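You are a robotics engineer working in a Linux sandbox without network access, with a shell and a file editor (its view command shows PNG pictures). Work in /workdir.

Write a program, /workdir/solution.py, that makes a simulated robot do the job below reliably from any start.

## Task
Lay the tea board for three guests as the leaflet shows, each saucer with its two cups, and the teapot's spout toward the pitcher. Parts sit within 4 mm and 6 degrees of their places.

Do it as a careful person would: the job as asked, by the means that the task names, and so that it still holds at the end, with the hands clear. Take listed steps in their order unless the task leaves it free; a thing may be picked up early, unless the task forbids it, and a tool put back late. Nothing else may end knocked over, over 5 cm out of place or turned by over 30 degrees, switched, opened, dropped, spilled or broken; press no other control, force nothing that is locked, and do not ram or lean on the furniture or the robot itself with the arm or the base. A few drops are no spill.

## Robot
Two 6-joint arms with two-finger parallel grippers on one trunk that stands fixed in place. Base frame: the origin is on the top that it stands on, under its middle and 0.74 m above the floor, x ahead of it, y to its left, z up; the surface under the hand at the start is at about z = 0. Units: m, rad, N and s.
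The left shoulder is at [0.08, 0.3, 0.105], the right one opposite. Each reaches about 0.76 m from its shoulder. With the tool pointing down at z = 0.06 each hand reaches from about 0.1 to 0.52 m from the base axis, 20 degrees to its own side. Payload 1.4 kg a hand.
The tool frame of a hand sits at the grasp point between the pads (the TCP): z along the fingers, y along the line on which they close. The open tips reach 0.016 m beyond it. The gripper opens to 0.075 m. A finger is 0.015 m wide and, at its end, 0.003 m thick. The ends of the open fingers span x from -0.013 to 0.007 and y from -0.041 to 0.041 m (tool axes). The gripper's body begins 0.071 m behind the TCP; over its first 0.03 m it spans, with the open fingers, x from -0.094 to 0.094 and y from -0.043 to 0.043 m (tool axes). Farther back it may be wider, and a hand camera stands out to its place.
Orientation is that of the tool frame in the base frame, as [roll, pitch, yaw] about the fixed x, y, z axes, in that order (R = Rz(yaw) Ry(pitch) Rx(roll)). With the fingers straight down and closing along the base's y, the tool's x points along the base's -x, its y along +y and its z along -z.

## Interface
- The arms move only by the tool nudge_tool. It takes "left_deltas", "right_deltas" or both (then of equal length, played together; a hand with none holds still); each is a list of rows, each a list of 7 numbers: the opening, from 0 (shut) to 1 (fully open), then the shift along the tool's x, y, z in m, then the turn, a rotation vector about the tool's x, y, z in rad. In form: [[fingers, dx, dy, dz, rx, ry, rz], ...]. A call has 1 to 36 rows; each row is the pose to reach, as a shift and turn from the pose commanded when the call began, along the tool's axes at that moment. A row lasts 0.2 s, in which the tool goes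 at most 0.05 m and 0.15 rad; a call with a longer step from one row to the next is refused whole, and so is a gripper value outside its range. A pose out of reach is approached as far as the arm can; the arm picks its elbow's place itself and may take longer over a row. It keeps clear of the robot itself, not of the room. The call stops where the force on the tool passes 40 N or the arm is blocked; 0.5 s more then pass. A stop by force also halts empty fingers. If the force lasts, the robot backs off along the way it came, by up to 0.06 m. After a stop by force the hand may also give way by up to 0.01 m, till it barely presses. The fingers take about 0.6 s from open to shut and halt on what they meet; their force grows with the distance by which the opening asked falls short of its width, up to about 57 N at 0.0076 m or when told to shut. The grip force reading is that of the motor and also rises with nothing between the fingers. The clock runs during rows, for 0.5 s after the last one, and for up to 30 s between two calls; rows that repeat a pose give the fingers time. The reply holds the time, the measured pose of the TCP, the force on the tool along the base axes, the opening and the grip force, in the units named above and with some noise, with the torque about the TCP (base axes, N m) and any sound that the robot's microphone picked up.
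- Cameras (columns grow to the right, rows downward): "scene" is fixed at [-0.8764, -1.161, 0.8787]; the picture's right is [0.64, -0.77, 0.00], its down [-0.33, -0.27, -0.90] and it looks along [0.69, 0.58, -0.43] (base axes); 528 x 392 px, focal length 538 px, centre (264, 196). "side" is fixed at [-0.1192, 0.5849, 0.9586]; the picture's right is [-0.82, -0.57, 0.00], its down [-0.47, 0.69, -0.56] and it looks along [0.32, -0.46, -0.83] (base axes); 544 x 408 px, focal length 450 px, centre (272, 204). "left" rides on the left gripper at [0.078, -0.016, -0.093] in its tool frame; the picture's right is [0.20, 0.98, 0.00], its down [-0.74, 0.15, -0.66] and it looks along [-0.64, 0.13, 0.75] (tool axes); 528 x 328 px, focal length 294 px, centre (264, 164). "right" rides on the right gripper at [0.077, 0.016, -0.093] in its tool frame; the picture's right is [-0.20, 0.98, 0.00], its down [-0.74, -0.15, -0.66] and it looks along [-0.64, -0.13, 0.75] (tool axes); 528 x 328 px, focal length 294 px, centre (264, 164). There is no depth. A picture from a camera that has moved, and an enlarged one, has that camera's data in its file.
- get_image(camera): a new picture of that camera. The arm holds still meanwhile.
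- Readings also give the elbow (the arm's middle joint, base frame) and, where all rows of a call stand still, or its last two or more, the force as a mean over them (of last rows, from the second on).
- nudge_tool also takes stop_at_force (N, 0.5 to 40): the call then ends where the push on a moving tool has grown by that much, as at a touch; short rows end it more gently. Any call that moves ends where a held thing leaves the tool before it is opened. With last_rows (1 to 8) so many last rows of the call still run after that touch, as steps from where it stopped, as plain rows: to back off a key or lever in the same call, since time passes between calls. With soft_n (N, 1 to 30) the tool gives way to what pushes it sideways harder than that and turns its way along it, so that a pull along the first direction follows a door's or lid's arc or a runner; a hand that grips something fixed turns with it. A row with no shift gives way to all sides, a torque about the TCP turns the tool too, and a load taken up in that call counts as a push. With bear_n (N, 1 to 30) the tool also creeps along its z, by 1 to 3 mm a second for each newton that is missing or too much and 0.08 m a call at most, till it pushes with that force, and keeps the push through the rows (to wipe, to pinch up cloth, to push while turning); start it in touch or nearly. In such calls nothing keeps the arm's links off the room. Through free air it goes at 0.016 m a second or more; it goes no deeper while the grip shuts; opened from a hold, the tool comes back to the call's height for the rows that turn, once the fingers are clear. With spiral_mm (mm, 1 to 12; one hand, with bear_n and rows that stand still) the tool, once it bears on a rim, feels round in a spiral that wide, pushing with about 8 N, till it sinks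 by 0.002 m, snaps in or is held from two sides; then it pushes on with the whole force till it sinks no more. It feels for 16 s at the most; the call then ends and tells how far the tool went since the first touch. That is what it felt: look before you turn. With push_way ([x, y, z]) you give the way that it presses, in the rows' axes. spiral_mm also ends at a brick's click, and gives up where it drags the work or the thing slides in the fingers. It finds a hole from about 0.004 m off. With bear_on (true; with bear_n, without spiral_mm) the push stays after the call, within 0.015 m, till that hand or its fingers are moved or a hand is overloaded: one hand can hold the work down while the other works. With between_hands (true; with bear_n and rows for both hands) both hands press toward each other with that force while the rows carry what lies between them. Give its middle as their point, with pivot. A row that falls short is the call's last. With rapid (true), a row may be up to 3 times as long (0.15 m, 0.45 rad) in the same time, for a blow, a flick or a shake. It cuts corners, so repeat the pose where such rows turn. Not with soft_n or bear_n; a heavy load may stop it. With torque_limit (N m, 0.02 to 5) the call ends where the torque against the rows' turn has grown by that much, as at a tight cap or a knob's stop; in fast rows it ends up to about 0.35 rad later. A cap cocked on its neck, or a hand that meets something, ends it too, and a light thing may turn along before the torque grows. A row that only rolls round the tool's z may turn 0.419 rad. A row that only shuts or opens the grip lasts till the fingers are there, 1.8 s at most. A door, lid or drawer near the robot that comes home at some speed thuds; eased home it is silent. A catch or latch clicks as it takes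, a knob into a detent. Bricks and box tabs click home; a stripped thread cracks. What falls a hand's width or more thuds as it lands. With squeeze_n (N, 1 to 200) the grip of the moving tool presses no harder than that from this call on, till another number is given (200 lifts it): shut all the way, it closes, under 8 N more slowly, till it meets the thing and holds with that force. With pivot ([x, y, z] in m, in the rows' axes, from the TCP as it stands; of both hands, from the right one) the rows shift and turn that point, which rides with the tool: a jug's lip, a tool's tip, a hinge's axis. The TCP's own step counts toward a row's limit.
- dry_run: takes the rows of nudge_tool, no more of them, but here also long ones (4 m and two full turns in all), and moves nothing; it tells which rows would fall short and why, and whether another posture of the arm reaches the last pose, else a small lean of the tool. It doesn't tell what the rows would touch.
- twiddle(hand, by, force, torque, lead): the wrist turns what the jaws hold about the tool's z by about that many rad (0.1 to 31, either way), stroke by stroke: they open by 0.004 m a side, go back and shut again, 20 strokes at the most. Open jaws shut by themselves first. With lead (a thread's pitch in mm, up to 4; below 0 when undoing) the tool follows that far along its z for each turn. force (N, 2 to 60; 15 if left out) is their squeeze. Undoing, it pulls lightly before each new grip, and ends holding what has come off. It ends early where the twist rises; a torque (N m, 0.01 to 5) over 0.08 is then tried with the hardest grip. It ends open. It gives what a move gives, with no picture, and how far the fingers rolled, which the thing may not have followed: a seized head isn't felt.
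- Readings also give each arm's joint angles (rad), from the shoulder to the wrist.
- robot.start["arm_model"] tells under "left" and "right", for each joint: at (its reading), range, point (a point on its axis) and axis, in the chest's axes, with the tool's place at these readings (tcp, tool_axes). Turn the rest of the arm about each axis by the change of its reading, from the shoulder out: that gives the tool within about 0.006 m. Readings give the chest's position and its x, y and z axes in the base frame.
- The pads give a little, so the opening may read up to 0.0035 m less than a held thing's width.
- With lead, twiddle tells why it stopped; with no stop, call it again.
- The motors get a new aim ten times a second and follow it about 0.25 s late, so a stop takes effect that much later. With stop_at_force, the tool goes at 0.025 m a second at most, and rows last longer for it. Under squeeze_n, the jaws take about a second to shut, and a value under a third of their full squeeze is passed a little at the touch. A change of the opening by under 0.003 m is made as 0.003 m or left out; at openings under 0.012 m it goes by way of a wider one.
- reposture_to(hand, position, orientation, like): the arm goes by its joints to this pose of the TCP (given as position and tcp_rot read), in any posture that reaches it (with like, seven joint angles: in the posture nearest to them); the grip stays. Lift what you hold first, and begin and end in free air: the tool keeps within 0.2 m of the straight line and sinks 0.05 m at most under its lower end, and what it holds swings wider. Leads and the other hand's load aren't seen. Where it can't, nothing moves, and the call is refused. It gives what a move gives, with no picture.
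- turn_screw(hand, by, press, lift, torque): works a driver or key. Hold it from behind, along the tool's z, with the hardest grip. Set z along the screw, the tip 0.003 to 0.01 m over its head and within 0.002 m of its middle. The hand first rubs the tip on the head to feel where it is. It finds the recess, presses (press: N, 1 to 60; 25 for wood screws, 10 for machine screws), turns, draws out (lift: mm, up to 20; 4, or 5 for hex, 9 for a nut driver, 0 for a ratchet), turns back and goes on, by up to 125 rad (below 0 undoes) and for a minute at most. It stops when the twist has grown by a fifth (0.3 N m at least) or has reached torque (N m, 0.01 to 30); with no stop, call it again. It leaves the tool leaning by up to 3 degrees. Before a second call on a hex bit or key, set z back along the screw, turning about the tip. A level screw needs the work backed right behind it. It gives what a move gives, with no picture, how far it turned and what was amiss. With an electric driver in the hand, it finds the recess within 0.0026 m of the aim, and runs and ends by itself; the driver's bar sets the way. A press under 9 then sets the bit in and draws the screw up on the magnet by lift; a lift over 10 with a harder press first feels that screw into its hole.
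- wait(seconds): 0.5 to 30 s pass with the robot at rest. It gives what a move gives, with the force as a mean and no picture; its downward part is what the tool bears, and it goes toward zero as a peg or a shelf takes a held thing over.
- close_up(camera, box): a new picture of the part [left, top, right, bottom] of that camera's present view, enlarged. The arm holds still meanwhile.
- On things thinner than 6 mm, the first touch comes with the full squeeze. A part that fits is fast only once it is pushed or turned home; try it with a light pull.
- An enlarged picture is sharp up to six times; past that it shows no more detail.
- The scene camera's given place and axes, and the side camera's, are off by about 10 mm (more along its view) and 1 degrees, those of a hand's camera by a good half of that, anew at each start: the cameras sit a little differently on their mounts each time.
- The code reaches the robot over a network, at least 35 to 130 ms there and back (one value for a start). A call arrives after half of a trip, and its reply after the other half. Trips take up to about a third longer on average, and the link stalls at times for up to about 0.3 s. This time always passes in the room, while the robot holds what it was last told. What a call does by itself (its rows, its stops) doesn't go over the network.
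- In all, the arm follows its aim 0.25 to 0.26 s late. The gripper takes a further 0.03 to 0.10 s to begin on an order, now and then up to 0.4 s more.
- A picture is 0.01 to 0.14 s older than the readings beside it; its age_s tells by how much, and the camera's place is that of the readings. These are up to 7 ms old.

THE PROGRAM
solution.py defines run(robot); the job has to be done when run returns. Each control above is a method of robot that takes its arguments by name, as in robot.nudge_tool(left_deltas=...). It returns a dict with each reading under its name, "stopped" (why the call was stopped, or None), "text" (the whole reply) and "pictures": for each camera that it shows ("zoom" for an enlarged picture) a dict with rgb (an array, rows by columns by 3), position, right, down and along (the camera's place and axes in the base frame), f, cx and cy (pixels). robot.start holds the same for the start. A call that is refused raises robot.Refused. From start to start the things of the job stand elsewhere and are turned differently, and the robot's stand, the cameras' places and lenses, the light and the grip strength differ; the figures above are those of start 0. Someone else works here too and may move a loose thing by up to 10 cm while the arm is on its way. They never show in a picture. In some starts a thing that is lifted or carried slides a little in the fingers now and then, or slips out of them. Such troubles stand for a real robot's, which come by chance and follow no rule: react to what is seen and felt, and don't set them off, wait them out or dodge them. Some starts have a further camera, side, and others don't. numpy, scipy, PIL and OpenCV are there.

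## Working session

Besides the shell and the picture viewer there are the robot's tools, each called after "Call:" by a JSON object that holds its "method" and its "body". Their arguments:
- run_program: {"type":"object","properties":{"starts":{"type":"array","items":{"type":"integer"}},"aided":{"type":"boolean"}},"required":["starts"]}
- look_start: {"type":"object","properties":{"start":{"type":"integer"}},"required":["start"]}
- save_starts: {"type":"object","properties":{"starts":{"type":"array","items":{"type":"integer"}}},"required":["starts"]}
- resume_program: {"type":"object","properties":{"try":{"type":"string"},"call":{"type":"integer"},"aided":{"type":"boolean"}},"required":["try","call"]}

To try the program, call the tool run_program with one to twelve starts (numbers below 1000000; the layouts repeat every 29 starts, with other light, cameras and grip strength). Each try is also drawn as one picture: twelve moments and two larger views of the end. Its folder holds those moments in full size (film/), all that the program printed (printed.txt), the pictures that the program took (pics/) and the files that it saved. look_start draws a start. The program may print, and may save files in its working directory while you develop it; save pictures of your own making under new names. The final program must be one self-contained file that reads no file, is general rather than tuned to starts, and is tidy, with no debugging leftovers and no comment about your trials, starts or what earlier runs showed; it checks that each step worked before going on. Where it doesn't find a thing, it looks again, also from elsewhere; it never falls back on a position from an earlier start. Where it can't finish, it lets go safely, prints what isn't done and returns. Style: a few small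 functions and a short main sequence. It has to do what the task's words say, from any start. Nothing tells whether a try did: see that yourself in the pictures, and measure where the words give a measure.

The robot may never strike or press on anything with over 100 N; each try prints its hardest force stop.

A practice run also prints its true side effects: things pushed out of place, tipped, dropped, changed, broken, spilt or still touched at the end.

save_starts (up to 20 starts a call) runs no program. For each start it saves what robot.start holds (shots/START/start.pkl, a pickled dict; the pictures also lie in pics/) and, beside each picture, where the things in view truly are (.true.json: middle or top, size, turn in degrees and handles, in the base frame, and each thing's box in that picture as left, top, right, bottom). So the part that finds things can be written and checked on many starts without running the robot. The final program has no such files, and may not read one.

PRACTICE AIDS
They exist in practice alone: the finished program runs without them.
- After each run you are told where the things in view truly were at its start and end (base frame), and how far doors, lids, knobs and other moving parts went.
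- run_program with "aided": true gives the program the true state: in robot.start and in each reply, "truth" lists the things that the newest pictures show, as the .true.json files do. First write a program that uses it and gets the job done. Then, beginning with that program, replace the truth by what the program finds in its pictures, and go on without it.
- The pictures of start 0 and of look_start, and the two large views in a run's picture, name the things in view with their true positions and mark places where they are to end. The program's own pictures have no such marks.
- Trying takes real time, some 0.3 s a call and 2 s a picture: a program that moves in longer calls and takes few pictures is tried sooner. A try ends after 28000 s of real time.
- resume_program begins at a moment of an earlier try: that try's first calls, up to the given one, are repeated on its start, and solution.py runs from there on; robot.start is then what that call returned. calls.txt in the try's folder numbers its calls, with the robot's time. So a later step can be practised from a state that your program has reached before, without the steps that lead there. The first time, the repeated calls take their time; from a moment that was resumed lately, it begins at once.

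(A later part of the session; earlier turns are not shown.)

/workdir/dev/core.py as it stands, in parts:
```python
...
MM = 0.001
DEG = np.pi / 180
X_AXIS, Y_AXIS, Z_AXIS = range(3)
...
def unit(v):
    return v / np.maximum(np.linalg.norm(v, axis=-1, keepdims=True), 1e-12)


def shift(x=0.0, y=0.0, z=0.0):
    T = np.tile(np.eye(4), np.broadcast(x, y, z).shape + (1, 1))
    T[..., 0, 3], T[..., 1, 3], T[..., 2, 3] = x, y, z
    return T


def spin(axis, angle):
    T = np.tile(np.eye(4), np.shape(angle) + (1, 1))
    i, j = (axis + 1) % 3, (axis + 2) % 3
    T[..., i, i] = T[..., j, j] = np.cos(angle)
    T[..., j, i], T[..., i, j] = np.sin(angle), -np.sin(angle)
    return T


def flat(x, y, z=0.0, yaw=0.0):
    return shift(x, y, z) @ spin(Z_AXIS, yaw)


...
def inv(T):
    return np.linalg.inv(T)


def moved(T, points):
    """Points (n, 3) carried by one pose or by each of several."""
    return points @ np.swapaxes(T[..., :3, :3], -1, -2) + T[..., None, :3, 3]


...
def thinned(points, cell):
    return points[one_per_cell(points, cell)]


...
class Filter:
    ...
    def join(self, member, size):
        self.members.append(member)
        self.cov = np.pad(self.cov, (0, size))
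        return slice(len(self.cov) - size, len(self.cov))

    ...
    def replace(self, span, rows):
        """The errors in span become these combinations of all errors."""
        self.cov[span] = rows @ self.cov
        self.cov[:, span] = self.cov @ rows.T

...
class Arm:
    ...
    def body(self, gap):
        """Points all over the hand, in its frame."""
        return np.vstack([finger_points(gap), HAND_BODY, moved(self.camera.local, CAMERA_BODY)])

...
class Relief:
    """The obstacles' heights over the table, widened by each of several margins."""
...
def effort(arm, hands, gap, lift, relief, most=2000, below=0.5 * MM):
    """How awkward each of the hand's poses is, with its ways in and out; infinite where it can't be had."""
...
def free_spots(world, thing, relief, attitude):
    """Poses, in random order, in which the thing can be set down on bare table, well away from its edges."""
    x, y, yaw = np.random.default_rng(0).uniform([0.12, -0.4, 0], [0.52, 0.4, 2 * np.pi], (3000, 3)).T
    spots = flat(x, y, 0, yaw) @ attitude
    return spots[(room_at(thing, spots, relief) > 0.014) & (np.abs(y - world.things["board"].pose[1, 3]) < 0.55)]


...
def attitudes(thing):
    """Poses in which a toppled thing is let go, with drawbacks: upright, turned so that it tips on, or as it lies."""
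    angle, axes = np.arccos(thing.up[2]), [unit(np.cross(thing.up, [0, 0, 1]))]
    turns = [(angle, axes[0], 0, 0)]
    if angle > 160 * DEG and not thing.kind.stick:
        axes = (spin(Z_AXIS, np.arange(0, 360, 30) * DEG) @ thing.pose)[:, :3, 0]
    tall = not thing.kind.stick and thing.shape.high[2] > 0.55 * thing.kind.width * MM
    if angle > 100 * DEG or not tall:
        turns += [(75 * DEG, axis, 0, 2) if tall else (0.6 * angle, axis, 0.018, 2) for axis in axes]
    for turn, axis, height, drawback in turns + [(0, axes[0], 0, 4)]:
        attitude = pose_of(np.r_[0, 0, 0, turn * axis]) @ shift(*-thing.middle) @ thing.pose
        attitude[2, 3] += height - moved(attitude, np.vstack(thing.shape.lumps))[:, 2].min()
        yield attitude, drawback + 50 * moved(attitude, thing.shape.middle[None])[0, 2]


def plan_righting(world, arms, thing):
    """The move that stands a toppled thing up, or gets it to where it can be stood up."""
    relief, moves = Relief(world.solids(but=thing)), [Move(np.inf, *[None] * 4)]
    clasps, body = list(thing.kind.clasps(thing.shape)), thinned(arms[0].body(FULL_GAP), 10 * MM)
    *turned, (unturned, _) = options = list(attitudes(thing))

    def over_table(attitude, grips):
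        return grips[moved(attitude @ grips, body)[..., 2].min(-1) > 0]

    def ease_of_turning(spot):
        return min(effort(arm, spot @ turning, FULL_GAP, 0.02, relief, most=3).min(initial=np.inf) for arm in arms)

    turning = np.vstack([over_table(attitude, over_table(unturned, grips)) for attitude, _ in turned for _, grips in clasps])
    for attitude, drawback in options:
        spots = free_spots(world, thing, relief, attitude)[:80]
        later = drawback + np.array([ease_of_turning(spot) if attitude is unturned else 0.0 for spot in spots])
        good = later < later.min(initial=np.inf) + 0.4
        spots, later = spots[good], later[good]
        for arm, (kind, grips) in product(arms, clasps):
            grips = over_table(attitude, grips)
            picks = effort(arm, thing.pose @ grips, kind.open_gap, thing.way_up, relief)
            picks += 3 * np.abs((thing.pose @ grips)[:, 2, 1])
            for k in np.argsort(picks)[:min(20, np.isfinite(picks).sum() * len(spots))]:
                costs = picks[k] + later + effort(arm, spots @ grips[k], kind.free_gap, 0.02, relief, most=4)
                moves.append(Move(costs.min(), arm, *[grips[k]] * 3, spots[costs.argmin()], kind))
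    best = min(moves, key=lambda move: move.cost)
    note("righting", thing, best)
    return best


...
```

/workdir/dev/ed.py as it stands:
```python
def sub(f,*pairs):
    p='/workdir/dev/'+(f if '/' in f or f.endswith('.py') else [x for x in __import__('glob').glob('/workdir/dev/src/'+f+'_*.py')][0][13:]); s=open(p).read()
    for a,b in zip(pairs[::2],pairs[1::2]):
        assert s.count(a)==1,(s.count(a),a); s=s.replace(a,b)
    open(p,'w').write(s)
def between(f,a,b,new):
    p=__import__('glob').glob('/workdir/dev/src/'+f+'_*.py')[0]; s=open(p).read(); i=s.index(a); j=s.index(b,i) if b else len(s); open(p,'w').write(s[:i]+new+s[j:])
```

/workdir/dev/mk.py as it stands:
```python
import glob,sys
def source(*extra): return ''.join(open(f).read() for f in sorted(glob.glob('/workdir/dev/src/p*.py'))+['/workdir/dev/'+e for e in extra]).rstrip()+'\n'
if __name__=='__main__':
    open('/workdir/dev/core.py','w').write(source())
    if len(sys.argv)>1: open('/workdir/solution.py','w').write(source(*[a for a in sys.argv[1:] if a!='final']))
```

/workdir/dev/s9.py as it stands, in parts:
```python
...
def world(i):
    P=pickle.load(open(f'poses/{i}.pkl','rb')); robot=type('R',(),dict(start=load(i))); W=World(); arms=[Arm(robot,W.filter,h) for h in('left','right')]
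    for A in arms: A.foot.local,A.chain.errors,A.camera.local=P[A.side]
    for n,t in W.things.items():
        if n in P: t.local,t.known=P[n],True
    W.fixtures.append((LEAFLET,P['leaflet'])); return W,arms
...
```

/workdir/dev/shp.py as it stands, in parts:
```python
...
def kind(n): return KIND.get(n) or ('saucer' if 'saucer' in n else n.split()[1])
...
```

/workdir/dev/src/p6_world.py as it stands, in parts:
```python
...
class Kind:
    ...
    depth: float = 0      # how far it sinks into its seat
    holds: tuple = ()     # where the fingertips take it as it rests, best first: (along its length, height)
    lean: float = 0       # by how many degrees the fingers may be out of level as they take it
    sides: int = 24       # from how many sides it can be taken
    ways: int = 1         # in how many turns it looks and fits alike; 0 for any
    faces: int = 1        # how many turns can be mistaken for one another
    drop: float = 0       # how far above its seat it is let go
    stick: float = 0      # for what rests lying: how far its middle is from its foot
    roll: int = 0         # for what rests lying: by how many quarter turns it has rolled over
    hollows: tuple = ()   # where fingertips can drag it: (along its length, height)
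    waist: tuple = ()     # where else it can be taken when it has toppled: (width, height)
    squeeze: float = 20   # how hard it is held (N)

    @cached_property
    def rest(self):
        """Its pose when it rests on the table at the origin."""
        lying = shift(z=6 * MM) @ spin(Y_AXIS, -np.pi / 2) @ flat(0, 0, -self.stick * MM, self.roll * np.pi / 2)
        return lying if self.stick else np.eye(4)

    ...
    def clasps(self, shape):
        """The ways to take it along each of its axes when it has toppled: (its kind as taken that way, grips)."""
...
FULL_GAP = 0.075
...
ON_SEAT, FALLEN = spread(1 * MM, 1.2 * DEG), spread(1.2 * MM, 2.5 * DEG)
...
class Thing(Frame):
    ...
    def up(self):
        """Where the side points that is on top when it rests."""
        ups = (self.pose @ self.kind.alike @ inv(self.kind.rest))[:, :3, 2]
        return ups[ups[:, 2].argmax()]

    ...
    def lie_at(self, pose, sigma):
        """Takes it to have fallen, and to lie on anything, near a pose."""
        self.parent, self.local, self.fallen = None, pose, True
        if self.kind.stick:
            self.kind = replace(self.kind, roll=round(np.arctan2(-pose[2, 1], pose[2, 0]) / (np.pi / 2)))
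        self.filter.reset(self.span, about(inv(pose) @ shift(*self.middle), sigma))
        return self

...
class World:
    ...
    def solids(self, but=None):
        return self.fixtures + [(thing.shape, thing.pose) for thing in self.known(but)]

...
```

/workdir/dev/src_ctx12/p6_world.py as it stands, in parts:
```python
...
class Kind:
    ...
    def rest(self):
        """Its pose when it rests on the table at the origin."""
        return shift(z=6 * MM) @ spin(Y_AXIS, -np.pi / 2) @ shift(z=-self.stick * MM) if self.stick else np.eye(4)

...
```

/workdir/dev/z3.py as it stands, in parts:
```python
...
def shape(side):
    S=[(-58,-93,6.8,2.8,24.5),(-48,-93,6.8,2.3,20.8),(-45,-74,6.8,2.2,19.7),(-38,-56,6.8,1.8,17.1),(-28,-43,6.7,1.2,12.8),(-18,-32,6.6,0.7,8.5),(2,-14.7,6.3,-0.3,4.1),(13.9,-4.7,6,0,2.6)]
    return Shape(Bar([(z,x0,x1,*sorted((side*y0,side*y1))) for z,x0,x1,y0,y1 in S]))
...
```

```bash
cd /workdir/dev; cat hooks.py; cat dry.py
```

```text
# ---------------------------------------------------------------- development hooks
import os, pickle, resource, time, traceback
START = int(os.getcwd().rpartition("start")[2]) if "start" in os.getcwd() else 0; INJECT = 1000 <= START < 2000; LIMIT = 2600 if INJECT else 1900
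np.set_printoptions(precision=1, suppress=True, linewidth=200)
cv2.setNumThreads(1)
DEV = dict(calls=0, t=0.0, log=None, tracks=[], votes={})


def say(*a):
    if DEV["log"] is None: DEV["log"] = open("log.txt", "w")
    if DEV["tracks"]: print("      see", *DEV["tracks"], file=DEV["log"]); DEV["tracks"].clear()
    if a != ("",): print(f"[{DEV['calls']} {DEV['t']:.0f}s]", *a, flush=True, file=DEV["log"])


def mmdeg(T): return step_of(T) / spread(MM, DEG)
def short(n): return "".join(w[0] for w in n.split()) if " " in n else n
def tilt_of(G): return round(np.arctan2(-G[2, 0], -G[2, 2]) / DEG)


def note(tag, *a):
    if tag == "track":
        t, seen, counts, options, k, start = a; m, turn, shifts, _ = options[k]
        fmt = lambda m: "/".join(f"{x * 100:.0f}" if c else "-" for x, c in zip(m, counts))
        was = start[1][t.filter.members.index(t)]["local"]
        extra = f"<{'T' if not np.allclose(turn, np.eye(4)) else 'W'}{shifts}:{fmt(options[0][0])}{mmdeg(inv(was) @ t.local)}>" if shifts else ""
        DEV["tracks"].append(f"{'' if seen else '!'}{short(t.name)}:{'/'.join(f'{c:.0f}' for c in counts)}={fmt(m)}{extra}")
    elif tag == "cameras": say("CAMERAS", *[(c.name, mmdeg(inv(c.nominal) @ c.local)) for c in a[0]])
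    elif tag == "drag": say("DRAG", a[0].name, a[1][0], a[1][1][-1][:2, 3] * 1e3 if a[1][1] else "")
    elif tag == "righting":
        t, m = a; ang = lambda v: round(np.arccos(np.clip(v, -1, 1)) / DEG)
        say("RIGHT", t.name, ang(t.up[2]), t.middle * 1e3, *(["none"] if m.cost == np.inf else [f"{m.cost:.1f}", m.arm.side, f"w{m.kind.width:.0f}", ang(-(t.pose @ m.pick)[2, 2]), ">", ang(-(m.spot @ m.grip)[2, 2]), "up", ang((m.spot @ inv(t.kind.rest))[2, 2]), m.spot[:2, 3] * 1e3]))
    elif tag == "fallen" and a[1] > 0.5: DEV["tracks"].append(f"{'f' if a[0].fallen else 'S'}{np.arccos(a[0].up[2].clip(-1, 1)) / DEG:.0f}:{a[1]:.2f}*{a[2]}")
    elif tag == "seated": say("seated?", a[0].name, a[1], *[f"{c}/{h:.2f}/{f:.2f}" for c, h, f in a[2]])
    elif tag == "inspected":
        say("INSPECT", *[f"{short(t.name)}:{DEV['votes'].get(t)}" for t in a[1]]); DEV["votes"] = {}
        for t, s in a[1].items():
            if s < 0: say("LOST", t.name)
    elif tag == "vote": DEV["votes"][a[0]] = DEV["votes"].get(a[0], "") + ("." if a[1] is None else "+" if a[2] else "x" if a[1] else "!")
    elif tag == "play":
        arm, steps, options, r = a
        if r["stopped"] or "spiral_mm" in options or "reach" in r["text"]: say("STOP", (r["stopped"] or "")[:60], "|", "".join(l for l in r["text"].split("\n") if "out of reach" in l)[62:130])
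    elif tag == "plan":
        t, here, there, m = a
        if m.cost == np.inf: return say("PLAN none", t.name, [min(c.min() for c in e.values()) for e in (here, there)], t.pose[:3, 3] * 1e3)
        say("PLAN", t.name, f"{m.cost:.1f}", m.arm.side, "tilt", tilt_of(t.pose @ m.pick), tilt_of((t.target if m.spot is None else m.spot) @ m.grip), "at", t.pose[:3, 3] * 1e3, "" if m.spot is None else ("spot", m.spot[:2, 3] * 1e3))
    elif tag == "route":
        level = max(len(list(a[2](*leg))) for leg in zip(a[1], a[1][1:]))
        if level > 1: say("route tight", level, len(a[1]))
    elif tag == "grasp":
        arm, t, m = a; say("grasp", arm.miss(t.pose @ m, PINCH) / spread(MM, DEG))
    elif tag in ("lower", "down"):
        arm, t, h = a; say("blocked" if tag == "down" and not t.fits(1.2, t.kind.drop * MM) else tag, arm.miss(h, t.local) / spread(MM, DEG), "F", np.array(DEV["last"][arm.side + "_ft_force"]), f"gap {arm.gap * 1e3:.1f}")
    elif tag == "circle": say("   circle", f"{a[1] * 1e3:.1f}", a[2][:3] * 1e3, a[3] / spread(MM, DEG), "F", np.array(DEV["last"][a[0].side + "_ft_force"]))
    elif tag == "placed":
        arm, t = a; say("PLACED" if t.is_seated() else "PUT" if t.parent else "ASIDE", t.name, mmdeg(inv(t.target) @ t.pose) if t.parent else "")
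    elif tag == "stopped": say("STOPPED", traceback.format_exc()[-900:])
    elif tag == "lip": DEV["tracks"].append(f"lip{3 * a[0].argmax() - 30}:{a[0].max():.0f}/{a[0][9:12].max():.0f}")
    elif tag == "trouble": say("TROUBLE", a[0])
    elif tag == "find" and DEV["calls"] > 70: say("find", a[1].name, f"{a[2]:.2f}", a[3], a[4], a[5][:3, 3] * 1e3)


class Recorder:
    def __init__(self, robot):
        self.robot, self.start, self.Refused = robot, robot.start, robot.Refused
        self.file = open("rec.pkl", "wb"); self.dump("start", {}, robot.start)
    def dump(self, name, kw, r):
        light = dict(r, pictures={c: {k: v for k, v in p.items() if k != "rgb"} for c, p in r.get("pictures", {}).items()})
        pickle.dump((name, kw, light), self.file); self.file.flush()
    def __getattr__(self, name):
        def call(**kw):
            if DEV["tracks"]: say("")
            r = getattr(self.robot, name)(**kw); DEV["calls"] += 1; DEV["t"] = r.get("time", DEV["t"])
            if name == "nudge_tool": DEV["last"] = r
            DEV["truth"] = r.get("truth", [])
            self.dump(name, kw, r)
            if DEV["t"] > LIMIT: raise TimeoutError("dev limit")
            return r
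        return call


def event(*a):
    if "events" not in DEV: DEV["events"] = open("events.pkl", "wb")
    pickle.dump((DEV["calls"], *a), DEV["events"]); DEV["events"].flush()


def logged(cls, name, describe):
    plain = getattr(cls, name)
    def call(self, *a, **k):
        if not DEV.get("inside"): event(name, *describe(self, *a, **k))
        DEV["inside"] = DEV.get("inside", 0) + 1
        try: return plain(self, *a, **k)
        finally: DEV["inside"] -= 1
    setattr(cls, name, call)


def dump_look(job, arm, first):
    if "looks" not in DEV: DEV["looks"] = open("looks.pkl", "wb")
    for a in job.arms: a.assume(a.q)
    pickle.dump(dict(call=first, last=DEV["calls"], side=arm.side, gap=arm.gap, hand=arm.pose, load=arm.load and arm.load.name, poses={t.name: t.pose for t in job.world.known()},
                     cameras={c.name: c.pose for c in (arm.camera, *job.cameras)}, links={a.side: (a.foot.pose @ a.chain.links, a.hand.pose, a.gap) for a in job.arms}, leaflet=job.world.fixtures[-1][1]), DEV["looks"]); DEV["looks"].flush()


plain_look = Job.look
def dumped_look(job, arm, *a, **k):
    first = DEV["calls"] + 1
    try: return plain_look(job, arm, *a, **k)
    finally: dump_look(job, arm, first)
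Job.look = dumped_look
logged(Job, "look", lambda job, arm, *w, **k: (arm.side, [t.name for t in w], k, [t.name for t in job.parts if t.placed]))
logged(Job, "search", lambda job, t: (t.name,))
logged(Job, "inspect", lambda job: ())
logged(Thing, "hold", lambda t, hand, level, grip: (t.name, t.filter.members.index(hand), level, grip))
logged(Thing, "release", lambda t, support: (t.name, bool(support)))
logged(Thing, "lose", lambda t: (t.name, t.local))
plain_views = Job.views_of
def dumped_views(job, *a):
    for view in plain_views(job, *a):
        first = DEV["calls"]
        try: yield view
        finally: dump_look(job, view.stances[0][0], first)
Job.views_of = dumped_views
plain_run = run
def run(robot):
    t0 = time.time()
    try: plain_run(Recorder(robot))
    except Exception: say(traceback.format_exc()); print("CRASH", traceback.format_exc()[-200:])
    say("END real", round(time.time() - t0), "cpu", round(time.process_time()), "rss", resource.getrusage(0).ru_maxrss // 1024)


def dump_state(job):
    F = job.world.filter; index = {id(m): k for k, m in enumerate(F.members)}
    keep = ("local", "errors", "q", "links", "known", "placed", "held", "fallen", "seen_at", "table_hue")
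    return dict(cov=F.cov.copy(), cameras=[c.name for c in job.cameras], leaflet=job.world.fixtures[3][1], arms=[(a.reading, a.gap, a.opening) for a in job.arms], busy=job.busy and job.busy.side,
                members=[dict({k: v for k, v in vars(m).items() if k in keep}, parent=index.get(id(m.parent))) for m in F.members])


NAME = {'drip pan':'pan','bamboo grate':'grate','clay teapot':'teapot','teapot infuser':'infuser','clay lid':'lid','sharing pitcher':'pitcher','copper strainer':'strainer','tool block':'block','bamboo scoop':'scoop','pot brush':'brush'}
def truth_of(thing): return next(((t["centre"], t["tilt"]) for t in DEV.get("truth", []) if NAME.get(t["name"], t["name"].replace("oblong ", "")) == thing.name), None)
plain_search = Job.search
def dumped_search(job, thing):
    if "searches" not in DEV: DEV["searches"] = open("searches.pkl", "wb")
    say("SEARCH", thing.name); pickle.dump(dict(call=DEV["calls"], name=thing.name, state=dump_state(job)), DEV["searches"]); DEV["searches"].flush()
    try: return plain_search(job, thing)
    finally: say("FOUND" if thing.known else "NOT FOUND", thing.name, thing.middle * 1e3, round(np.arccos(thing.up[2].clip(-1, 1)) / DEG), "seat" if thing.parent else "fallen" if thing.fallen else "table", "truth", truth_of(thing))
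Job.search = dumped_search

if INJECT:
    RNG = np.random.default_rng(START)
    pools = (["infuser", "pitcher"], ["block", "scoop", "teapot", "lid", "strainer", "brush"], ["green aroma cup", "white aroma cup"], ["green tasting cup", "white tasting cup", "white saucer"])
    DROPS = {str(RNG.choice(p)) for p in pools} | {str(RNG.choice(pools[1]))}
    plain_put, plain_hold = Job.put, Job.take
    def put(job, arm):
        thing, W = arm.load, job.world
        if thing.name not in DROPS: return plain_put(job, arm)
        DROPS.remove(thing.name); relief = Relief(W.solids(but=thing)); over = RNG.random() < 0.4; spots = free_spots(W, thing, relief, np.eye(4)); want = RNG.uniform(40, 90) * DEG
        spots = spots[np.abs(spots[:, 1, 3] - job.board.pose[1, 3]) < 0.42]
        for k in range(1200):
            at = thing.target[:3, 3] + [*RNG.uniform(-.07, .07, 2), 0] if over and k < 600 else spots[RNG.integers(len(spots)), :3, 3]
            pose = flat(*at[:2], 0, RNG.uniform(0, 2 * np.pi)) @ spin(X_AXIS, want * (1 - k % 600 / 900)) @ spin(Z_AXIS, RNG.uniform(0, 2 * np.pi)) @ thing.kind.rest; skin = moved(pose, thing.shape.skin)
            hand = shift(z=0.04 + (relief.widened[relief.cells(skin)][:, 3] - skin[:, 2]).max()) @ pose @ inv(thing.local)
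            if hand[2, 2] > -0.3: continue
            q = arm.joints(hand)
            if leeway(q) > 0.15 and arm.sign * q[0] > -0.8 and relief.room(arm.cloud(q, arm.body(FULL_GAP)), 0.02, arm) > 0.014: break
        else: return plain_put(job, arm)
        job.travel(arm, q); arm.assume(arm.q); say("INJECT drop", thing.name, "over" if over else "", thing.middle * 1e3); thing.lose(); arm.load = None; arm.grip(FULL_GAP)
        raise Failed("injected drop")
    Job.put = put
    plain_thing_hold = Thing.hold
    def hold(thing, *a):
        plain_thing_hold(thing, *a)
        if RNG.random() < 0.25 and not thing.fallen:
            off = np.array([RNG.uniform(-4, 4), 0, RNG.uniform(-5, 2), 0, RNG.uniform(-10, 10), 0]); say("INJECT slide", thing.name, off)
            thing.local = PINCH @ pose_of(off * spread(MM, DEG)) @ inv(PINCH) @ thing.local; thing.filter.reset(thing.span, thing.play())
    Thing.hold = hold
"""dry.py layouts... : the job's logic and routes without a robot"""
import sys,time,core; from core import *; import s9
np.set_printoptions(precision=0,suppress=True,linewidth=190)
short=lambda n:"".join(w[0] for w in n.split()) if " " in n else n
tilt=lambda G:round(np.arctan2(-G[2,0],-G[2,2])/DEG)
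class Dry(Job):
    def __init__(s,W,arms,routes=True,all=False):
        s.world,s.arms,s.busy,s.cameras,s.out,s.routes,s.all,s.n=W,arms,None,[],[],routes,all,0; s.board,*s.parts=W.things.values(); core.note=s.note
        for A in arms: A.q=mirrored(A,PARK); A.gap=.075; A.load=None; A.follow=lambda *p,A=A:setattr(A,'q',p[-1])
    def note(s,tag,*a):
        if tag=='route':
            level=max(len(list(a[2](*leg))) for leg in zip(a[1],a[1][1:]))
            if level>2: s.out.append(f'tight{level}')
        if tag=='trouble': s.out.append(f'!{a[0]}'); raise Missing('stuck')
    def travel(s,arm,q):
        if s.routes: Job.travel(s,arm,q)
    def search(s,t):
        if t.seen_at is None: raise Missing(t.name)
        a=np.arccos(t.up[2].clip(-1,1))/DEG
        if t.name=='teapot':
            to=0 if a<36 else 51 if a<85 else 113 if a<140 else 180; u=t.pose[2,:3]; roll=np.arctan2(u[1],u[0]); roll=np.clip(abs(roll),1.1,2.0)*np.sign(roll)
            T=spin(Y_AXIS,-to*DEG)@spin(Z_AXIS,-roll); T=spin(Z_AXIS,np.arctan2(*t.up[1::-1])+np.pi)@T; t.local=shift(*t.pose[:2,3],-moved(T,t.shape.skin)[:,2].min())@T; s.out.append(f'[{a:.0f}>{to}]')
        elif t.name.split()[-1] in('saucer','grate','pan','strainer') and a>25:
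            to=0 if a<60 else 90 if a<110 and t.name!='strainer' else 180; s.out.append(f'[{a:.0f}>{to}]')
            T=pose_of(np.r_[0,0,0,unit(np.cross(t.up,[0,0,1]))*(a-to)*DEG])@shift(*-t.middle)@t.pose; t.local=shift(*t.middle[:2],-moved(T,t.shape.skin)[:,2].min())@T
        elif 100<a<125 and not t.kind.stick or t.name in('lid','strainer') and 25<a<80:
            T=pose_of(np.r_[0,0,0,unit(np.cross(t.up,[0,0,1]))*(a-(0 if t.name in('lid','strainer') else 63 if 'tasting' in t.name else 90))*DEG])@shift(*-t.middle)@t.pose; t.local=shift(*t.middle[:2],-moved(T,t.shape.skin)[:,2].min())@T
        t.known=True; t.lie_at(t.local,FALLEN) if t.toppled and not t.kind.stick else t.rest_at(t.local,ON_TABLE)
    def free_hand(s): pass
    def advance(s,part,in_turn): s.part=part; Job.advance(s,part,in_turn)
    def drag(s,t,A,p,way): s.out.append(f'DRAG {short(t.name)} {A.side[0]} {way[:2,3]*1e3}'); t.local=way@t.local
    def take(s,t,m):
        A=m.arm; k=m.kind or t.kind; s.n+=1
        if m.spot is not None or m.cost>2.2 or s.all: s.out.append(f"{'' if t is s.part else '('+short(s.part.name)+')'}{'R-'*int(t.toppled)}{short(t.name)}{'>' if m.spot is not None else ':'}{A.side[0]}{m.cost:.1f}/{tilt(t.pose@m.pick)},{tilt((t.target if m.spot is None else m.spot)@m.grip)}")
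        A.gap=k.open_gap; s.travel(A,A.joints(standoff(t.pose@m.pick))); A.q=A.joints(shift(z=t.way_up)@t.pose@m.pick); A.gap=k.width*MM; A.load=t; t.local=inv(m.grip); t.parent=None; t.placed=t.fallen=False; s.grip=m.grip
    def put(s,A):
        t=A.load; s.travel(A,A.joints(shift(z=(t.kind.depth+15)*MM)@t.target@s.grip)); A.load=None; A.gap=t.kind.free_gap; A.q=A.joints(standoff(shift(z=t.kind.drop*MM)@t.target@s.grip)); t.parent,t.local=t.support,t.seat
    def put_aside(s,A,spot):
        t=A.load; s.travel(A,A.joints(shift(z=.02)@spot@s.grip)); A.load=None; A.gap=t.kind.free_gap; A.q=A.joints(standoff(spot@s.grip)); t.local=spot; t.release(None)
if __name__=='__main__':
    for i in map(int,sys.argv[1:]):
        W,arms=s9.world(i); t0=time.time(); job=Dry(W,arms,all=len(sys.argv)==2)
        for t in job.parts:
            if not t.known: t.known=t.placed=True; t.parent,t.local=t.support,t.seat; job.out.append('?'+t.name)
        try: job.lay()
        except Failed as e: job.out.append(f'FAILED {e}')
        print(i,round(time.time()-t0),'s',job.n,*job.out,'| views',[len(list(lookouts(W,arms,p))) for p in moved(job.board.pose,np.array([[0,.09,.04],[0,-.09,.04]]))],flush=True)
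```

```bash
cd /workdir/dev; sed -n '183,300p' ../runs/034_start1049/log.txt | grep -v "^      see" | cut -c1-200 | head -50
```

```text
[417 739s] RIGHT scoop 86 [485.9 174.3  29.2] none
[417 739s] PLAN lid 2.6 right tilt 40 40 at [407.9 118.5 108.4] ('spot', array([ 374.8, -184.2]))
[425 778s] grasp [-0.4 -1.  -0.  -0.2  0.2 -0.4]
[426 780s] INJECT slide lid [-3.3  0.  -2.6  0.   5.2  0. ]
[434 790s] ASIDE lid 
[434 790s] RIGHT scoop 86 [486.5 174.1  27. ] none
[434 790s] PLAN infuser 2.2 left tilt 24 25 at [408.1 118.5  67.7] ('spot', array([169.7, 136.5]))
[440 804s] grasp [-0.   1.  -1.  -0.2  0.1 -0. ]
[449 816s] ASIDE infuser 
[449 816s] RIGHT scoop 86 [485.9 173.8  27.4] none
[449 816s] PLAN teapot 3.4 right tilt 34 35 at [407.4 118.6  45. ] ('spot', array([ 463. , -373.1]))
[456 834s] grasp [-0.2 -1.   0.4 -0.2 -0.2 -0.1]
[465 848s] ASIDE teapot 
[465 848s] RIGHT scoop 86 [486.4 173.3  26.9] none
[465 848s] PLAN grate 2.6 left tilt -20 -20 at [408.2 117.1  31.7] ('spot', array([ 124., -108.]))
[472 863s] grasp [ 0.4  0.5 -1.4 -0.1 -0.  -0.1]
[481 877s] ASIDE grate 
[481 877s] RIGHT scoop 86 [486.9 173.4  26.7] none
[481 877s] PLAN pan 2.7 left tilt 0 0 at [408.6 116.3   7.4] ('spot', array([188. ,  61.8]))
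[487 888s] grasp [ 0.2  0.2 -1.1  0.2 -0.1  0.1]
[488 890s] INJECT slide pan [1.  0.  0.  0.  8.9 0. ]
[496 903s] ASIDE pan 
[496 903s] RIGHT scoop 86 [486.8 173.6  26.8] none
[496 903s] PLAN block 1.8 left tilt 15 15 at [408.4 230.6  13.9] ('spot', array([491. , 374.3]))
[503 913s] grasp [ 0.4 -0.9 -0.4 -0.1 -0.2 -0.3]
[512 924s] ASIDE block 
[512 924s] RIGHT scoop 86 [486.7 173.6  26.7] none
[512 924s] RIGHT scoop 86 [486.7 173.6  26.7] none
[512 924s] TROUBLE no hand can take the scoop
[512 924s] SEARCH scoop
[519 943s] find scoop 0.34 False False [552.5 148.6   6.1]
[519 943s] find scoop 0.33 False False [586.4 139.9   6.2]
[519 943s] find scoop 0.24 False False [589.5 140.2   5.9]
[519 943s] FOUND scoop [488.6 173.6  28.6] 85 fallen truth ([0.496, 0.183, 0.026], 105)
[519 943s] RIGHT scoop 85 [488.6 173.6  28.6] 5.4 left w12 5 > 56 up 34 [ 408.6 -232.6]
[526 980s] grasp [ 0.5  0.4 -0.8 -0.   0.  -0. ]
[535 993s] find scoop 0.61 False False [ 406.5 -245.3    6.2]
[535 993s] find scoop 0.08 True False [ 773.6 -319.     5.2]
[535 993s] TROUBLE the scoop is not where it was
[535 993s] PLAN pan 1.6 left tilt -15 -15 at [189.5  62.    0. ] 
[541 1003s] grasp [ 0.1  0.7 -0.4  0.3 -0.  -0.2]
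[552 1018s] lower [ 0.1  0.5 19.9  0.2 -0.2  0.1] F [-2.8 -0.1 -2. ] gap 57.5
[554 1021s]    circle 2.2 [-1.1 -0.5  2.6] [-0.6  0.4 -0.6 -0.1  0.7 -0.3] F [2.7 0.9 1.5]
[556 1025s]    circle 2.2 [0.  0.3 2.7] [-0.5  0.9 -1.9  0.3  0.1  0.2] F [2.7 1.8 2.2]
[558 1028s]    circle 2.2 [-0.1  0.   3.4] [-0.2 -0.4  3.7 -0.6  0.4  0.1] F [ 1.1  4.4 10.6]
[559 1031s]    circle 3.5 [-0.2 -0.4  3.7] [-0.2 -0.8  3.3 -0.8  0.2  0.2] F [ 1.3  4.  11.1]
[563 1032s] blocked [-0.1 -2.5  7.8 -8.3  0.7 -0.1] F [-1.7  0.6  0.7] gap 57.5
[571 1039s] lower [ 0.6  0.2 20.1  0.2  0.1  0.2] F [0.7 0.1 0.8] gap 57.5
[573 1043s]    circle 2.2 [-0.8  0.6  0.1] [-0.2  1.6 -2.1  0.3  0.4 -0.4] F [ 3.4 -1.5 -0.4]
[579 1046s] down [ 0.   0.2  0.3  0.3  0.5 -0.8] F [ 0.  -1.1  0.6] gap 57.5
```

```bash
cd /workdir/dev; export OMP_NUM_THREADS=1 OPENBLAS_NUM_THREADS=1; cat > e10.py <<'E'
from ed import *
sub('p6', "    roll: int = 0         # for what rests lying: by how many quarter turns it has rolled over\n", "")
sub('p6', "flat(0, 0, -self.stick * MM, self.roll * np.pi / 2)", "shift(z=-self.stick * MM)")
sub('p6', """        if self.kind.stick:
            self.kind = replace(self.kind, roll=round(np.arctan2(-pose[2, 1], pose[2, 0]) / (np.pi / 2)))
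""", "")
sub('p8', "angle, axes = np.arccos(thing.up[2]), [unit(np.cross(thing.up, [0, 0, 1]))]", "angle, axes = np.arccos(thing.up[2].clip(-1, 1)), [unit(np.cross(thing.up + 1e-9, [0, 0, 1]))]")
E
python e10.py; python mk.py; diff src_ctx12/p6_world.py src/p6_world.py | grep -n "roll\|lying"; cat > t25.py <<'E'
import sys,core; from dry import *
seed=int(sys.argv[1])
for name in ('white saucer','grate','pan','strainer'):
    W,arms=s9.world(seed%29); parts=list(W.things.values())[1:]; t=W.things[name]
    for p in parts[:parts.index(t)]: p.parent,p.local,p.known,p.placed=p.support,p.seat,True,True
    relief=Relief(W.solids(but=t)); job=Dry(W,arms,routes=False)
    pose=spin(X_AXIS,np.pi); pose=shift(z=-moved(pose,t.shape.skin)[:,2].min())@pose
    spots=free_spots(W,t,relief,pose); t.known=True
    for spot in spots[:3]:
        t.lie_at(spot,FALLEN); clasps=list(t.kind.clasps(t.shape)); body=thinned(arms[0].body(FULL_GAP),10*MM)
        over=lambda a,g:g[moved(a@g,body)[...,2].min(-1)>0]
        opts=list(attitudes(t)); out=[]
        for a,d in opts: out.append(f"{d:.1f}:"+",".join(str(len(over(a,over(opts[-1][0],g)))) for k,g in clasps))
        m=plan_righting(W,arms,t); print(name,spot[:2,3]*1e3,*out,[k.width for k,g in clasps],round(m.cost,1),m.arm and round(np.arccos((m.spot@inv(t.kind.rest))[2,2].clip(-1,1))/DEG))
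E
python t25.py 3
```

```text
4:>         lying = shift(z=6 * MM) @ spin(Y_AXIS, -np.pi / 2) @ shift(z=-self.stick * MM)
5:>         return lying if self.stick else np.eye(4)
white saucer [ 375. -184.] 0.4:0,0,0 4.2:0,0,0 4.9:0,0,0 5.3:0,0,0 5.3:0,0,1 5.3:0,0,0 4.9:0,0,0 4.2:0,0,0 4.9:0,0,0 5.3:0,0,0 5.3:0,0,1 5.3:0,0,0 4.9:0,0,0 4.4:0,0,18 [np.float64(14.1), 50, 50] 5.2 180
white saucer [190. 291.] 0.4:0,0,0 4.2:0,0,0 4.9:0,0,0 5.3:0,0,0 5.3:0,0,1 5.3:0,0,0 4.9:0,0,0 4.2:0,0,0 4.9:0,0,0 5.3:0,0,0 5.3:0,0,1 5.3:0,0,0 4.9:0,0,0 4.4:0,0,18 [np.float64(14.1), 50, 50] 5.3 180
white saucer [240. -62.] 0.4:0,0,0 4.2:0,0,0 4.9:0,0,0 5.3:0,0,0 5.3:0,0,1 5.3:0,0,0 4.9:0,0,0 4.2:0,0,0 4.9:0,0,0 5.3:0,0,0 5.3:0,0,1 5.3:0,0,0 4.9:0,0,0 4.4:0,0,18 [np.float64(14.1), 50, 50] 5.2 180
grate [170. 136.] 0.4:0,0,0 4.3:0,0,0 5.4:0,0,1 6.0:0,0,2 5.9:0,0,3 6.0:0,0,1 5.4:0,0,0 4.3:0,0,0 5.4:0,0,1 6.0:0,0,2 5.9:0,0,3 6.0:0,0,1 5.4:0,0,0 4.4:0,0,18 [np.float64(17.5), 58, 58] 5.5 180
grate [366. -93.] 0.4:0,0,0 4.3:0,0,0 5.4:0,0,1 6.0:0,0,2 5.9:0,0,3 6.0:0,0,1 5.4:0,0,0 4.3:0,0,0 5.4:0,0,1 6.0:0,0,2 5.9:0,0,3 6.0:0,0,1 5.4:0,0,0 4.4:0,0,18 [np.float64(17.5), 58, 58] 5.1 180
grate [ 476. -218.] 0.4:0,0,0 4.3:0,0,0 5.4:0,0,1 6.0:0,0,2 5.9:0,0,3 6.0:0,0,1 5.4:0,0,0 4.3:0,0,0 5.4:0,0,1 6.0:0,0,2 5.9:0,0,3 6.0:0,0,1 5.4:0,0,0 4.4:0,0,18 [np.float64(17.5), 58, 58] 5.1 180
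pan [170. 136.] 0.7:0,0,0 4.5:0,0,0 5.6:0,0,1 6.2:0,0,2 6.1:0,0,4 6.2:0,0,2 5.6:0,0,0 4.5:0,0,0 5.6:0,0,1 6.2:0,0,2 6.1:0,0,4 6.2:0,0,2 5.6:0,0,0 4.7:0,0,18 [np.float64(29.4), 58, 58] 5.5 180
pan [366. -93.] 0.7:0,0,0 4.5:0,0,0 5.6:0,0,1 6.2:0,0,2 6.1:0,0,4 6.2:0,0,2 5.6:0,0,0 4.5:0,0,0 5.6:0,0,1 6.2:0,0,2 6.1:0,0,4 6.2:0,0,2 5.6:0,0,0 4.7:0,0,18 [np.float64(29.4), 58, 58] 5.4 180
pan [162. 103.] 0.7:0,0,0 4.5:0,0,0 5.6:0,0,1 6.2:0,0,2 6.1:0,0,4 6.2:0,0,2 5.6:0,0,0 4.5:0,0,0 5.6:0,0,1 6.2:0,0,2 6.1:0,0,4 6.2:0,0,2 5.6:0,0,0 4.7:0,0,18 [np.float64(29.4), 58, 58] 5.7 180
strainer [ 375. -184.] 0.5:0,0,0 4.3:0,0,0 4.3:0,0,0 4.3:0,0,0 4.3:0,0,0 4.3:0,0,0 4.3:0,0,0 4.3:0,0,0 4.3:0,0,0 4.3:0,0,0 4.3:0,0,0 4.3:0,0,0 4.3:0,0,0 4.5:0,0,216 [np.float64(19.0), 58, 58] inf None
strainer [240. -62.] 0.5:0,0,0 4.3:0,0,0 4.3:0,0,0 4.3:0,0,0 4.3:0,0,0 4.3:0,0,0 4.3:0,0,0 4.3:0,0,0 4.3:0,0,0 4.3:0,0,0 4.3:0,0,0 4.3:0,0,0 4.3:0,0,0 4.5:0,0,216 [np.float64(19.0), 58, 58] inf None
strainer [170. 136.] 0.5:0,0,0 4.3:0,0,0 4.3:0,0,0 4.3:0,0,0 4.3:0,0,0 4.3:0,0,0 4.3:0,0,0 4.3:0,0,0 4.3:0,0,0 4.3:0,0,0 4.3:0,0,0 4.3:0,0,0 4.3:0,0,0 4.5:0,0,216 [np.float64(19.0), 58, 58] inf None
```

```bash
cd /workdir/dev; cat src/p7_arm.py
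```

```text
# ---------------------------------------------------------------- the arms

ROW = np.array([0.04, 0.13])
HELD_UP = 2.3 * MM
CIRCLE = np.array([(np.cos(t), np.sin(t), np.sin(2 * t)) for t in np.arange(9) * np.pi / 4] + [(0, 0, 0)])


def length(step):
    """A step's length in rows at full speed."""
    return np.max(np.linalg.norm(step.reshape(2, 3), axis=1) / ROW)


def standoff(hand, share=1.0):
    """Where the open hand waits and looks before it comes to a pose, and where it goes from there."""
    return shift(z=0.02 * share) @ hand @ shift(0.015 * share, 0, -0.04 * share)


def eased(rows):
    """The shares of a way that is gone in about so many rows, with half steps at both ends."""
    count = int(np.ceil(rows))
    return np.r_[(np.arange(count) + 0.5) / count, 1] if rows > 0.15 else np.ones(1)


class Arm:
    """One arm: what is known of its errors, and how it moves."""

    def __init__(self, robot, filter, side):
        self.robot, self.side, self.sign = robot, side, 1 if side == "left" else -1
        self.base = shift(0.06, 0.3 * self.sign)
        self.foot = Frame(filter, self.base, spread(7 * MM, 0.5 * DEG))
        self.chain = Chain(filter, self.foot)
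        self.hand = Frame(filter, np.eye(4), spread(0.5 * MM, 0.15 * DEG), self.chain)
        self.read(robot.start)
        self.camera = Camera(filter, robot, side, spread(4 * MM, 0.5 * DEG), self.hand, self.reading)
        self.fingers = {k: Frame(filter, shift(y=k * self.gap / 2), spread(0.3 * MM, 0.003), self.hand) for k in FINGERS}
        self.opening, self.load, self.held_gap, self.tried = 0.0, None, 0.0, []

    def read(self, reply):
        axes = Rotation.from_euler("xyz", reply[self.side + "_tcp_rot"]).as_matrix()
        self.gap, self.force = reply[self.side + "_finger_gap"], np.linalg.norm(reply[self.side + "_ft_force"])
        self.stand_at(frame(reply[self.side + "_position"], axes))

    def stand_at(self, reading):
        self.reading, self.q = reading, inverse(inv(self.base) @ reading)
        self.assume(self.q)

    def assume(self, q):
        """Moves the model to a posture. The hand's unexplained error fades with the distance."""
        if q is not self.chain.q:
            keep, hand = 0.9 * np.exp(-np.linalg.norm(q - self.chain.q) / 0.6), self.hand
            hand.filter.replace(hand.span, keep * np.eye(len(hand.filter.cov))[hand.span])
            hand.filter.cov[hand.span, hand.span] += (1 - keep ** 2) * np.diag(hand.sigma ** 2)
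            hand.local = pose_of(keep * step_of(hand.local))
            self.chain.set(q)

    @property
    def pose(self):
        self.assume(self.q)
        return self.hand.pose

    def joints(self, hands):
        """The readings at which the hand truly has these poses."""
        q = inverse(inv(self.foot.pose) @ hands @ inv(self.hand.local))
        return q - self.chain.slack(q - self.chain.slack(q))

    def links(self, q):
        """Where the links and the hand truly are at these readings."""
        return self.foot.pose @ forward(q + self.chain.slack(q))

    def body(self, gap):
        """Points all over the hand, in its frame."""
        return np.vstack([finger_points(gap), HAND_BODY, moved(self.camera.local, CAMERA_BODY)])

    def headroom(self, q):
        """How much nearer the robot lets the hand come to its own body, at these readings."""
        links = self.base @ forward(q)
        balls = moved(links[..., 6, :, :], HAND_BALLS[:, :3] * [1, self.sign, 1])
        gaps = np.minimum(TRUNK.distance(balls), UPPER_ARM_BODY.distance(moved(inv(links[..., 1, :, :]), balls)))
        return (gaps - HAND_BALLS[:, 3]).min(-1)

    def cloud(self, q, body):
        """Points all over the forearm and the hand's body in the room, at these readings."""
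        links = self.links(q)
        return np.concatenate([moved(links[..., 2, :, :], FOREARM_BODY), moved(links[..., 6, :, :], body)], -2)

    def screens(self, gap):
        """The parts of the arm that may hide things: (shape, pose)."""
        hand, links = self.hand.pose, self.foot.pose @ self.chain.links
        fingers = [(shape, hand @ shift(y=side * gap / 2)) for side, shape in FINGER_SCREENS.items()]
        return fingers + [(PALM, hand)] + [(shape, links[k]) for k, shape in LINK_SCREENS.items()]

    def look(self):
        """A new picture; its camera's place also tells where the hand has come to rest."""
        picture = self.robot.get_image(camera=self.side)["pictures"][self.side]
        self.stand_at(camera_pose(picture) @ inv(self.camera.nominal))
        return View(self.camera, picture, [self])

    def play(self, steps, **options):
        """Plays steps from where the hand is."""
        lead = np.linspace(0, steps[0], int(length(steps[0])) + 2)[1:-1]
        rows = [[self.opening, *step] for step in (*lead, *steps)]
        try:
            reply = self.robot.nudge_tool(**{self.side + "_deltas": rows}, **options)
        except self.robot.Refused as refusal:
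            raise Failed(f"a move was refused: {refusal}")
        self.read(reply)
        note("play", self, steps, options, reply)
        if self.load and (self.gap < self.held_gap - 7 * MM or "left the tool" in str(reply["stopped"])):
            self.load.lose()
            self.load = None
            raise Failed("it slipped out of the fingers")
        return reply["stopped"]

    def follow(self, *postures):
        """Goes from posture to posture by the joints."""
        poses = []
        for start, end in zip((self.q, *postures), postures):
            way = self.base @ forward(np.linspace(start, end, 400))[:, 6]
            rows = np.cumsum([length(step_of(step)) for step in inv(way[:-1]) @ way[1:]])
            poses += list(way[1:][np.searchsorted(rows, rows[-1] * eased(rows[-1]))])
        for k in range(0, len(poses), 30):
            if self.play([step_of(inv(self.reading) @ pose) for pose in poses[k:k + 30]]):
                raise Failed("the arm was stopped on its way")

    def glide(self, hand, pace=0.5, **options):
        """Goes straight to a pose. True if nothing stopped it."""
        step = step_of(inv(self.pose) @ hand)
        return not self.play(eased(length(step) / pace)[:, None] * step, **options)

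    def miss(self, hand, point):
        """How far a point of the hand is from where a pose would have it, along the room's axes."""
        back = shift(*-(hand @ point)[:3, 3])
        return step_of(back @ self.pose @ inv(back @ hand))

    def creep(self, hand, point, tolerances, tries):
        """Corrects the pose until a point of the hand is where it should be, or the hand bears on something."""
        for _ in range(tries):
            if np.linalg.norm(self.miss(hand, point) / tolerances) > 1 and self.force < 22:
                self.glide(hand)

    def lower(self, hand, point, wriggle=False):
        """Goes down to a pose, in growing circles while it is held up. True if a point of the hand gets there."""
        self.glide(hand, 0.2)
        aim, pivot = hand, shift(*(hand @ point)[:3, 3])
        for radius in (2.2 * MM, 3.5 * MM, 5 * MM)[:2 + wriggle]:
            miss = self.miss(hand, point)
            if miss[2] > HELD_UP or wriggle:
                x, y, turn = CIRCLE.T * radius
                centre = shift(*-miss[:2] / 2, -MM * (miss[2] > HELD_UP))
                circle = shift(x, y) @ centre @ pivot @ spin(Z_AXIS, turn / 0.12) @ inv(pivot) @ aim
                self.play([step_of(step) for step in inv(aim) @ circle])
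                note("circle", self, radius, miss, self.miss(hand, point))
                aim, wriggle = circle[-1], False
        arrived = self.miss(hand, point)[2] < HELD_UP
        if np.linalg.norm(self.miss(aim, point)[:3]) > HELD_UP:
            self.play([step_of(inv(aim) @ shift(z=1 * MM) @ self.pose)])
        return arrived

    def withdraw(self):
        self.glide(standoff(self.pose))

    def grip(self, gap, squeeze=20):
        self.opening = min(gap / FULL_GAP, 1.0)
        self.play(np.zeros((2, 6)), squeeze_n=squeeze)
```

```bash
cd /workdir/dev; export OMP_NUM_THREADS=1 OPENBLAS_NUM_THREADS=1; cat > e10.py <<'E'
from ed import *
sub('p8', "turns + [(0, axes[0], 0, 4)]", "turns + [(0, axes[0], 0, 4 if tall else 7)]")
E
python e10.py; python mk.py; (timeout 500 python dry2.py 800:808 > o1.txt 2>&1 &) ; timeout 500 python dry2.py 900:906 700:705 2>&1 | cut -c1-200; timeout 200 python dry2.py 700:705 | cut -c1-200; cat o1.txt | cut -c1-250
```

```text
900 [-195.4   66.8   25.9] scoop 2 s (scoop)gs>r5.4/0,0 !no hand can take the scoop FAILED
901 [  -9.1 -295.5    6.2] scoop 1 s !no hand can take the scoop FAILED
902 [  50.2 -311.2   11.1] scoop 1 s !no hand can take the scoop FAILED
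903 [ -46.5 -244.6   11.4] scoop 1 s !no hand can take the scoop FAILED
904 [-6.5 59.  31.4] scoop 8 s (scoop)block>l2.0/5,5 (scoop)lid>l2.6/35,35 (scoop)infuser>r2.6/40,40 (scoop)teapot>l2.6/-45,-45 (scoop)grate>l2.0/-15,-15 (scoop)pan>l3.8/20,20 !no hand can take the sc
905 [  92.2 -160.    36.3] scoop 4 s (scoop)strainer>r1.7/10,10 (scoop)pitcher>r2.6/5,5 (scoop)brush>r3.2/10,10 !no hand can take the scoop FAILED
700 [-142.9  299.4   25.8] white saucer 1 s R-ws>l4.8/10,10 [36>0] ws:l2.0/-35,-35
701 [  84.5 -139.9   50.2] blue saucer 7 s (bs)strainer>r1.9/15,15 (bs)pitcher>r2.0/20,20 R-bs>r4.7/20,20 [36>0] pitcher:r0.8/20,20 strainer:r0.8/20,20 bs:r1.3/0,0
702 [-164.9   56.8   29.6] grate 2 s R-grate>r4.8/-10,-10 [36>0] grate:r0.8/10,10
703 [34.3  0.2 54.2] pan 1 s R-pan>r5.1/10,10 [36>0] pan:l1.4/40,40
704 [-83.3 -58.3  50.7] green saucer 1 s R-gs>r4.6/10,10 [36>0] gs:r1.4/5,5
800 [-62.1 346.6   7.6] white saucer 4 s R-ws>l6.7/50,-58 [72>90] R-ws>r1.8/60,-30 ws:r1.2/-15,-15
801 [-51.  279.4   6.6] blue saucer 3 s R-bs>l6.6/50,-58 [72>90] R-bs>l5.4/0,0 [36>0] bs>l2.5/5,5 bs:l1.1/10,10
802 [ -90.7 -282.3    9.1] grate 7 s R-grate>r8.1/0,0 [180>180] R-grate>r7.0/50,-58 [72>90] R-grate>l2.4/70,-20 grate:l1.6/-20,-20
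803 [-57.2 -75.1  40.4] pan 5 s R-pan>l7.2/50,-58 [72>90] R-pan>r3.7/50,-40 pan:r1.1/35,35
804 [  5.5 330.9   7.6] green saucer 4 s R-gs>l8.4/10,10 [180>180] R-gs>r6.4/50,-58 [72>90] R-gs>r5.3/10,10 [36>0] gs>r2.3/10,10 gs:l1.0/0,0
805 [-195.5 -220.1    7.6] white saucer 4 s R-ws>r8.3/0,0 [180>180] R-ws>l7.1/50,-58 [72>90] R-ws>l5.2/-20,34 [36>0] ws:l1.4/35,35
806 [-168.9   31.4    7.5] blue saucer 3 s (bs)ws>l2.2/0,0 !no hand can take the blue saucer FAILED
```

```bash
cd /workdir/dev; export OMP_NUM_THREADS=1 OPENBLAS_NUM_THREADS=1; cat > e10.py <<'E'
from ed import *
sub('p8', """    clasps, body = list(thing.kind.clasps(thing.shape)), thinned(arms[0].body(FULL_GAP), 10 * MM)
""", """    gap = thing.kind.free_gap if thing.kind.stick else FULL_GAP
    clasps, body = list(thing.kind.clasps(thing.shape)), thinned(arms[0].body(gap), 10 * MM)
""", "effort(arm, spot @ turning, FULL_GAP, 0.02", "effort(arm, spot @ turning, gap, 0.02")
E
python e10.py; python mk.py; sed -i "s/        elif 100<a<125 and not t.kind.stick/        elif t.kind.stick and a>25:\n            to=0 if a<45 else 90 if a<135 else 180; s.out.append(f'[{a:.0f}>{to}]'); T=pose_of(np.r_[0,0,0,unit(np.cross(t.up,[0,0,1]))*(a-to)*DEG])@shift(*-t.middle)@t.pose; t.local=shift(*t.middle[:2],-moved(T,t.shape.skin)[:,2].min())@T\n&/; s/if t.toppled and not t.kind.stick else/if t.toppled else/" dry.py; (timeout 500 python dry2.py 906:912 > o1.txt 2>&1 &) ; timeout 500 python dry2.py 900:906 2>&1 | cut -c1-250; sleep 5; cat o1.txt | cut -c1-250
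```

```text
900 [-195.4   66.8   25.9] scoop 1 s R-scoop>l4.6/0,0 [36>0] scoop:l2.1/-25,65
901 [  -9.1 -295.5    6.2] scoop 1 s !no hand can take the scoop FAILED
902 [  50.2 -311.2   11.1] scoop 2 s R-scoop>r4.2/10,10 [36>0] scoop>r3.3/-5,-5 scoop:l2.3/-35,55
903 [ -46.5 -244.6   11.4] scoop 2 s R-scoop>l4.2/10,10 [36>0] scoop>r3.3/0,0 scoop:l2.3/-35,55
904 [-6.5 59.  31.4] scoop 8 s (scoop)block>l2.0/5,5 (scoop)lid>l2.6/35,35 (scoop)infuser>r2.6/40,40 (scoop)teapot>l2.6/-45,-45 (scoop)grate>l2.0/-15,-15 (scoop)pan>l3.8/20,20 !no hand can take the scoop FAILED
905 [  92.2 -160.    36.3] scoop 2 s R-scoop>r4.2/10,10 [36>0] scoop>r3.2/5,5 scoop:r2.0/-30,60
906 [-210.9 -100.1   11.6] scoop 3 s R-scoop>r10.8/-30,-30 [90>90] R-scoop>r4.2/0,0 [36>0] scoop>l3.4/15,15 scoop:l2.4/-30,60
907 [-243.3  108.8    6.9] scoop 1 s (scoop)ws>l4.1/0,0 !no hand can take the scoop FAILED
908 [ 35.2 252.4  11.3] scoop 2 s R-scoop>l4.3/-10,-10 [36>0] scoop>r3.3/10,10 scoop:l1.7/-35,55
909 [-182.2 -104.    11.6] scoop 2 s R-scoop>l4.2/0,0 [36>0] scoop>r3.4/15,15 scoop:l2.3/-35,55
910 [  49.1 -266.8    5.7] scoop 1 s !no hand can take the scoop FAILED
911 [-196.2 -226.    11.1] scoop 2 s R-scoop>r4.2/0,0 [36>0] scoop>l3.2/30,30 scoop:l2.0/-35,55
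```

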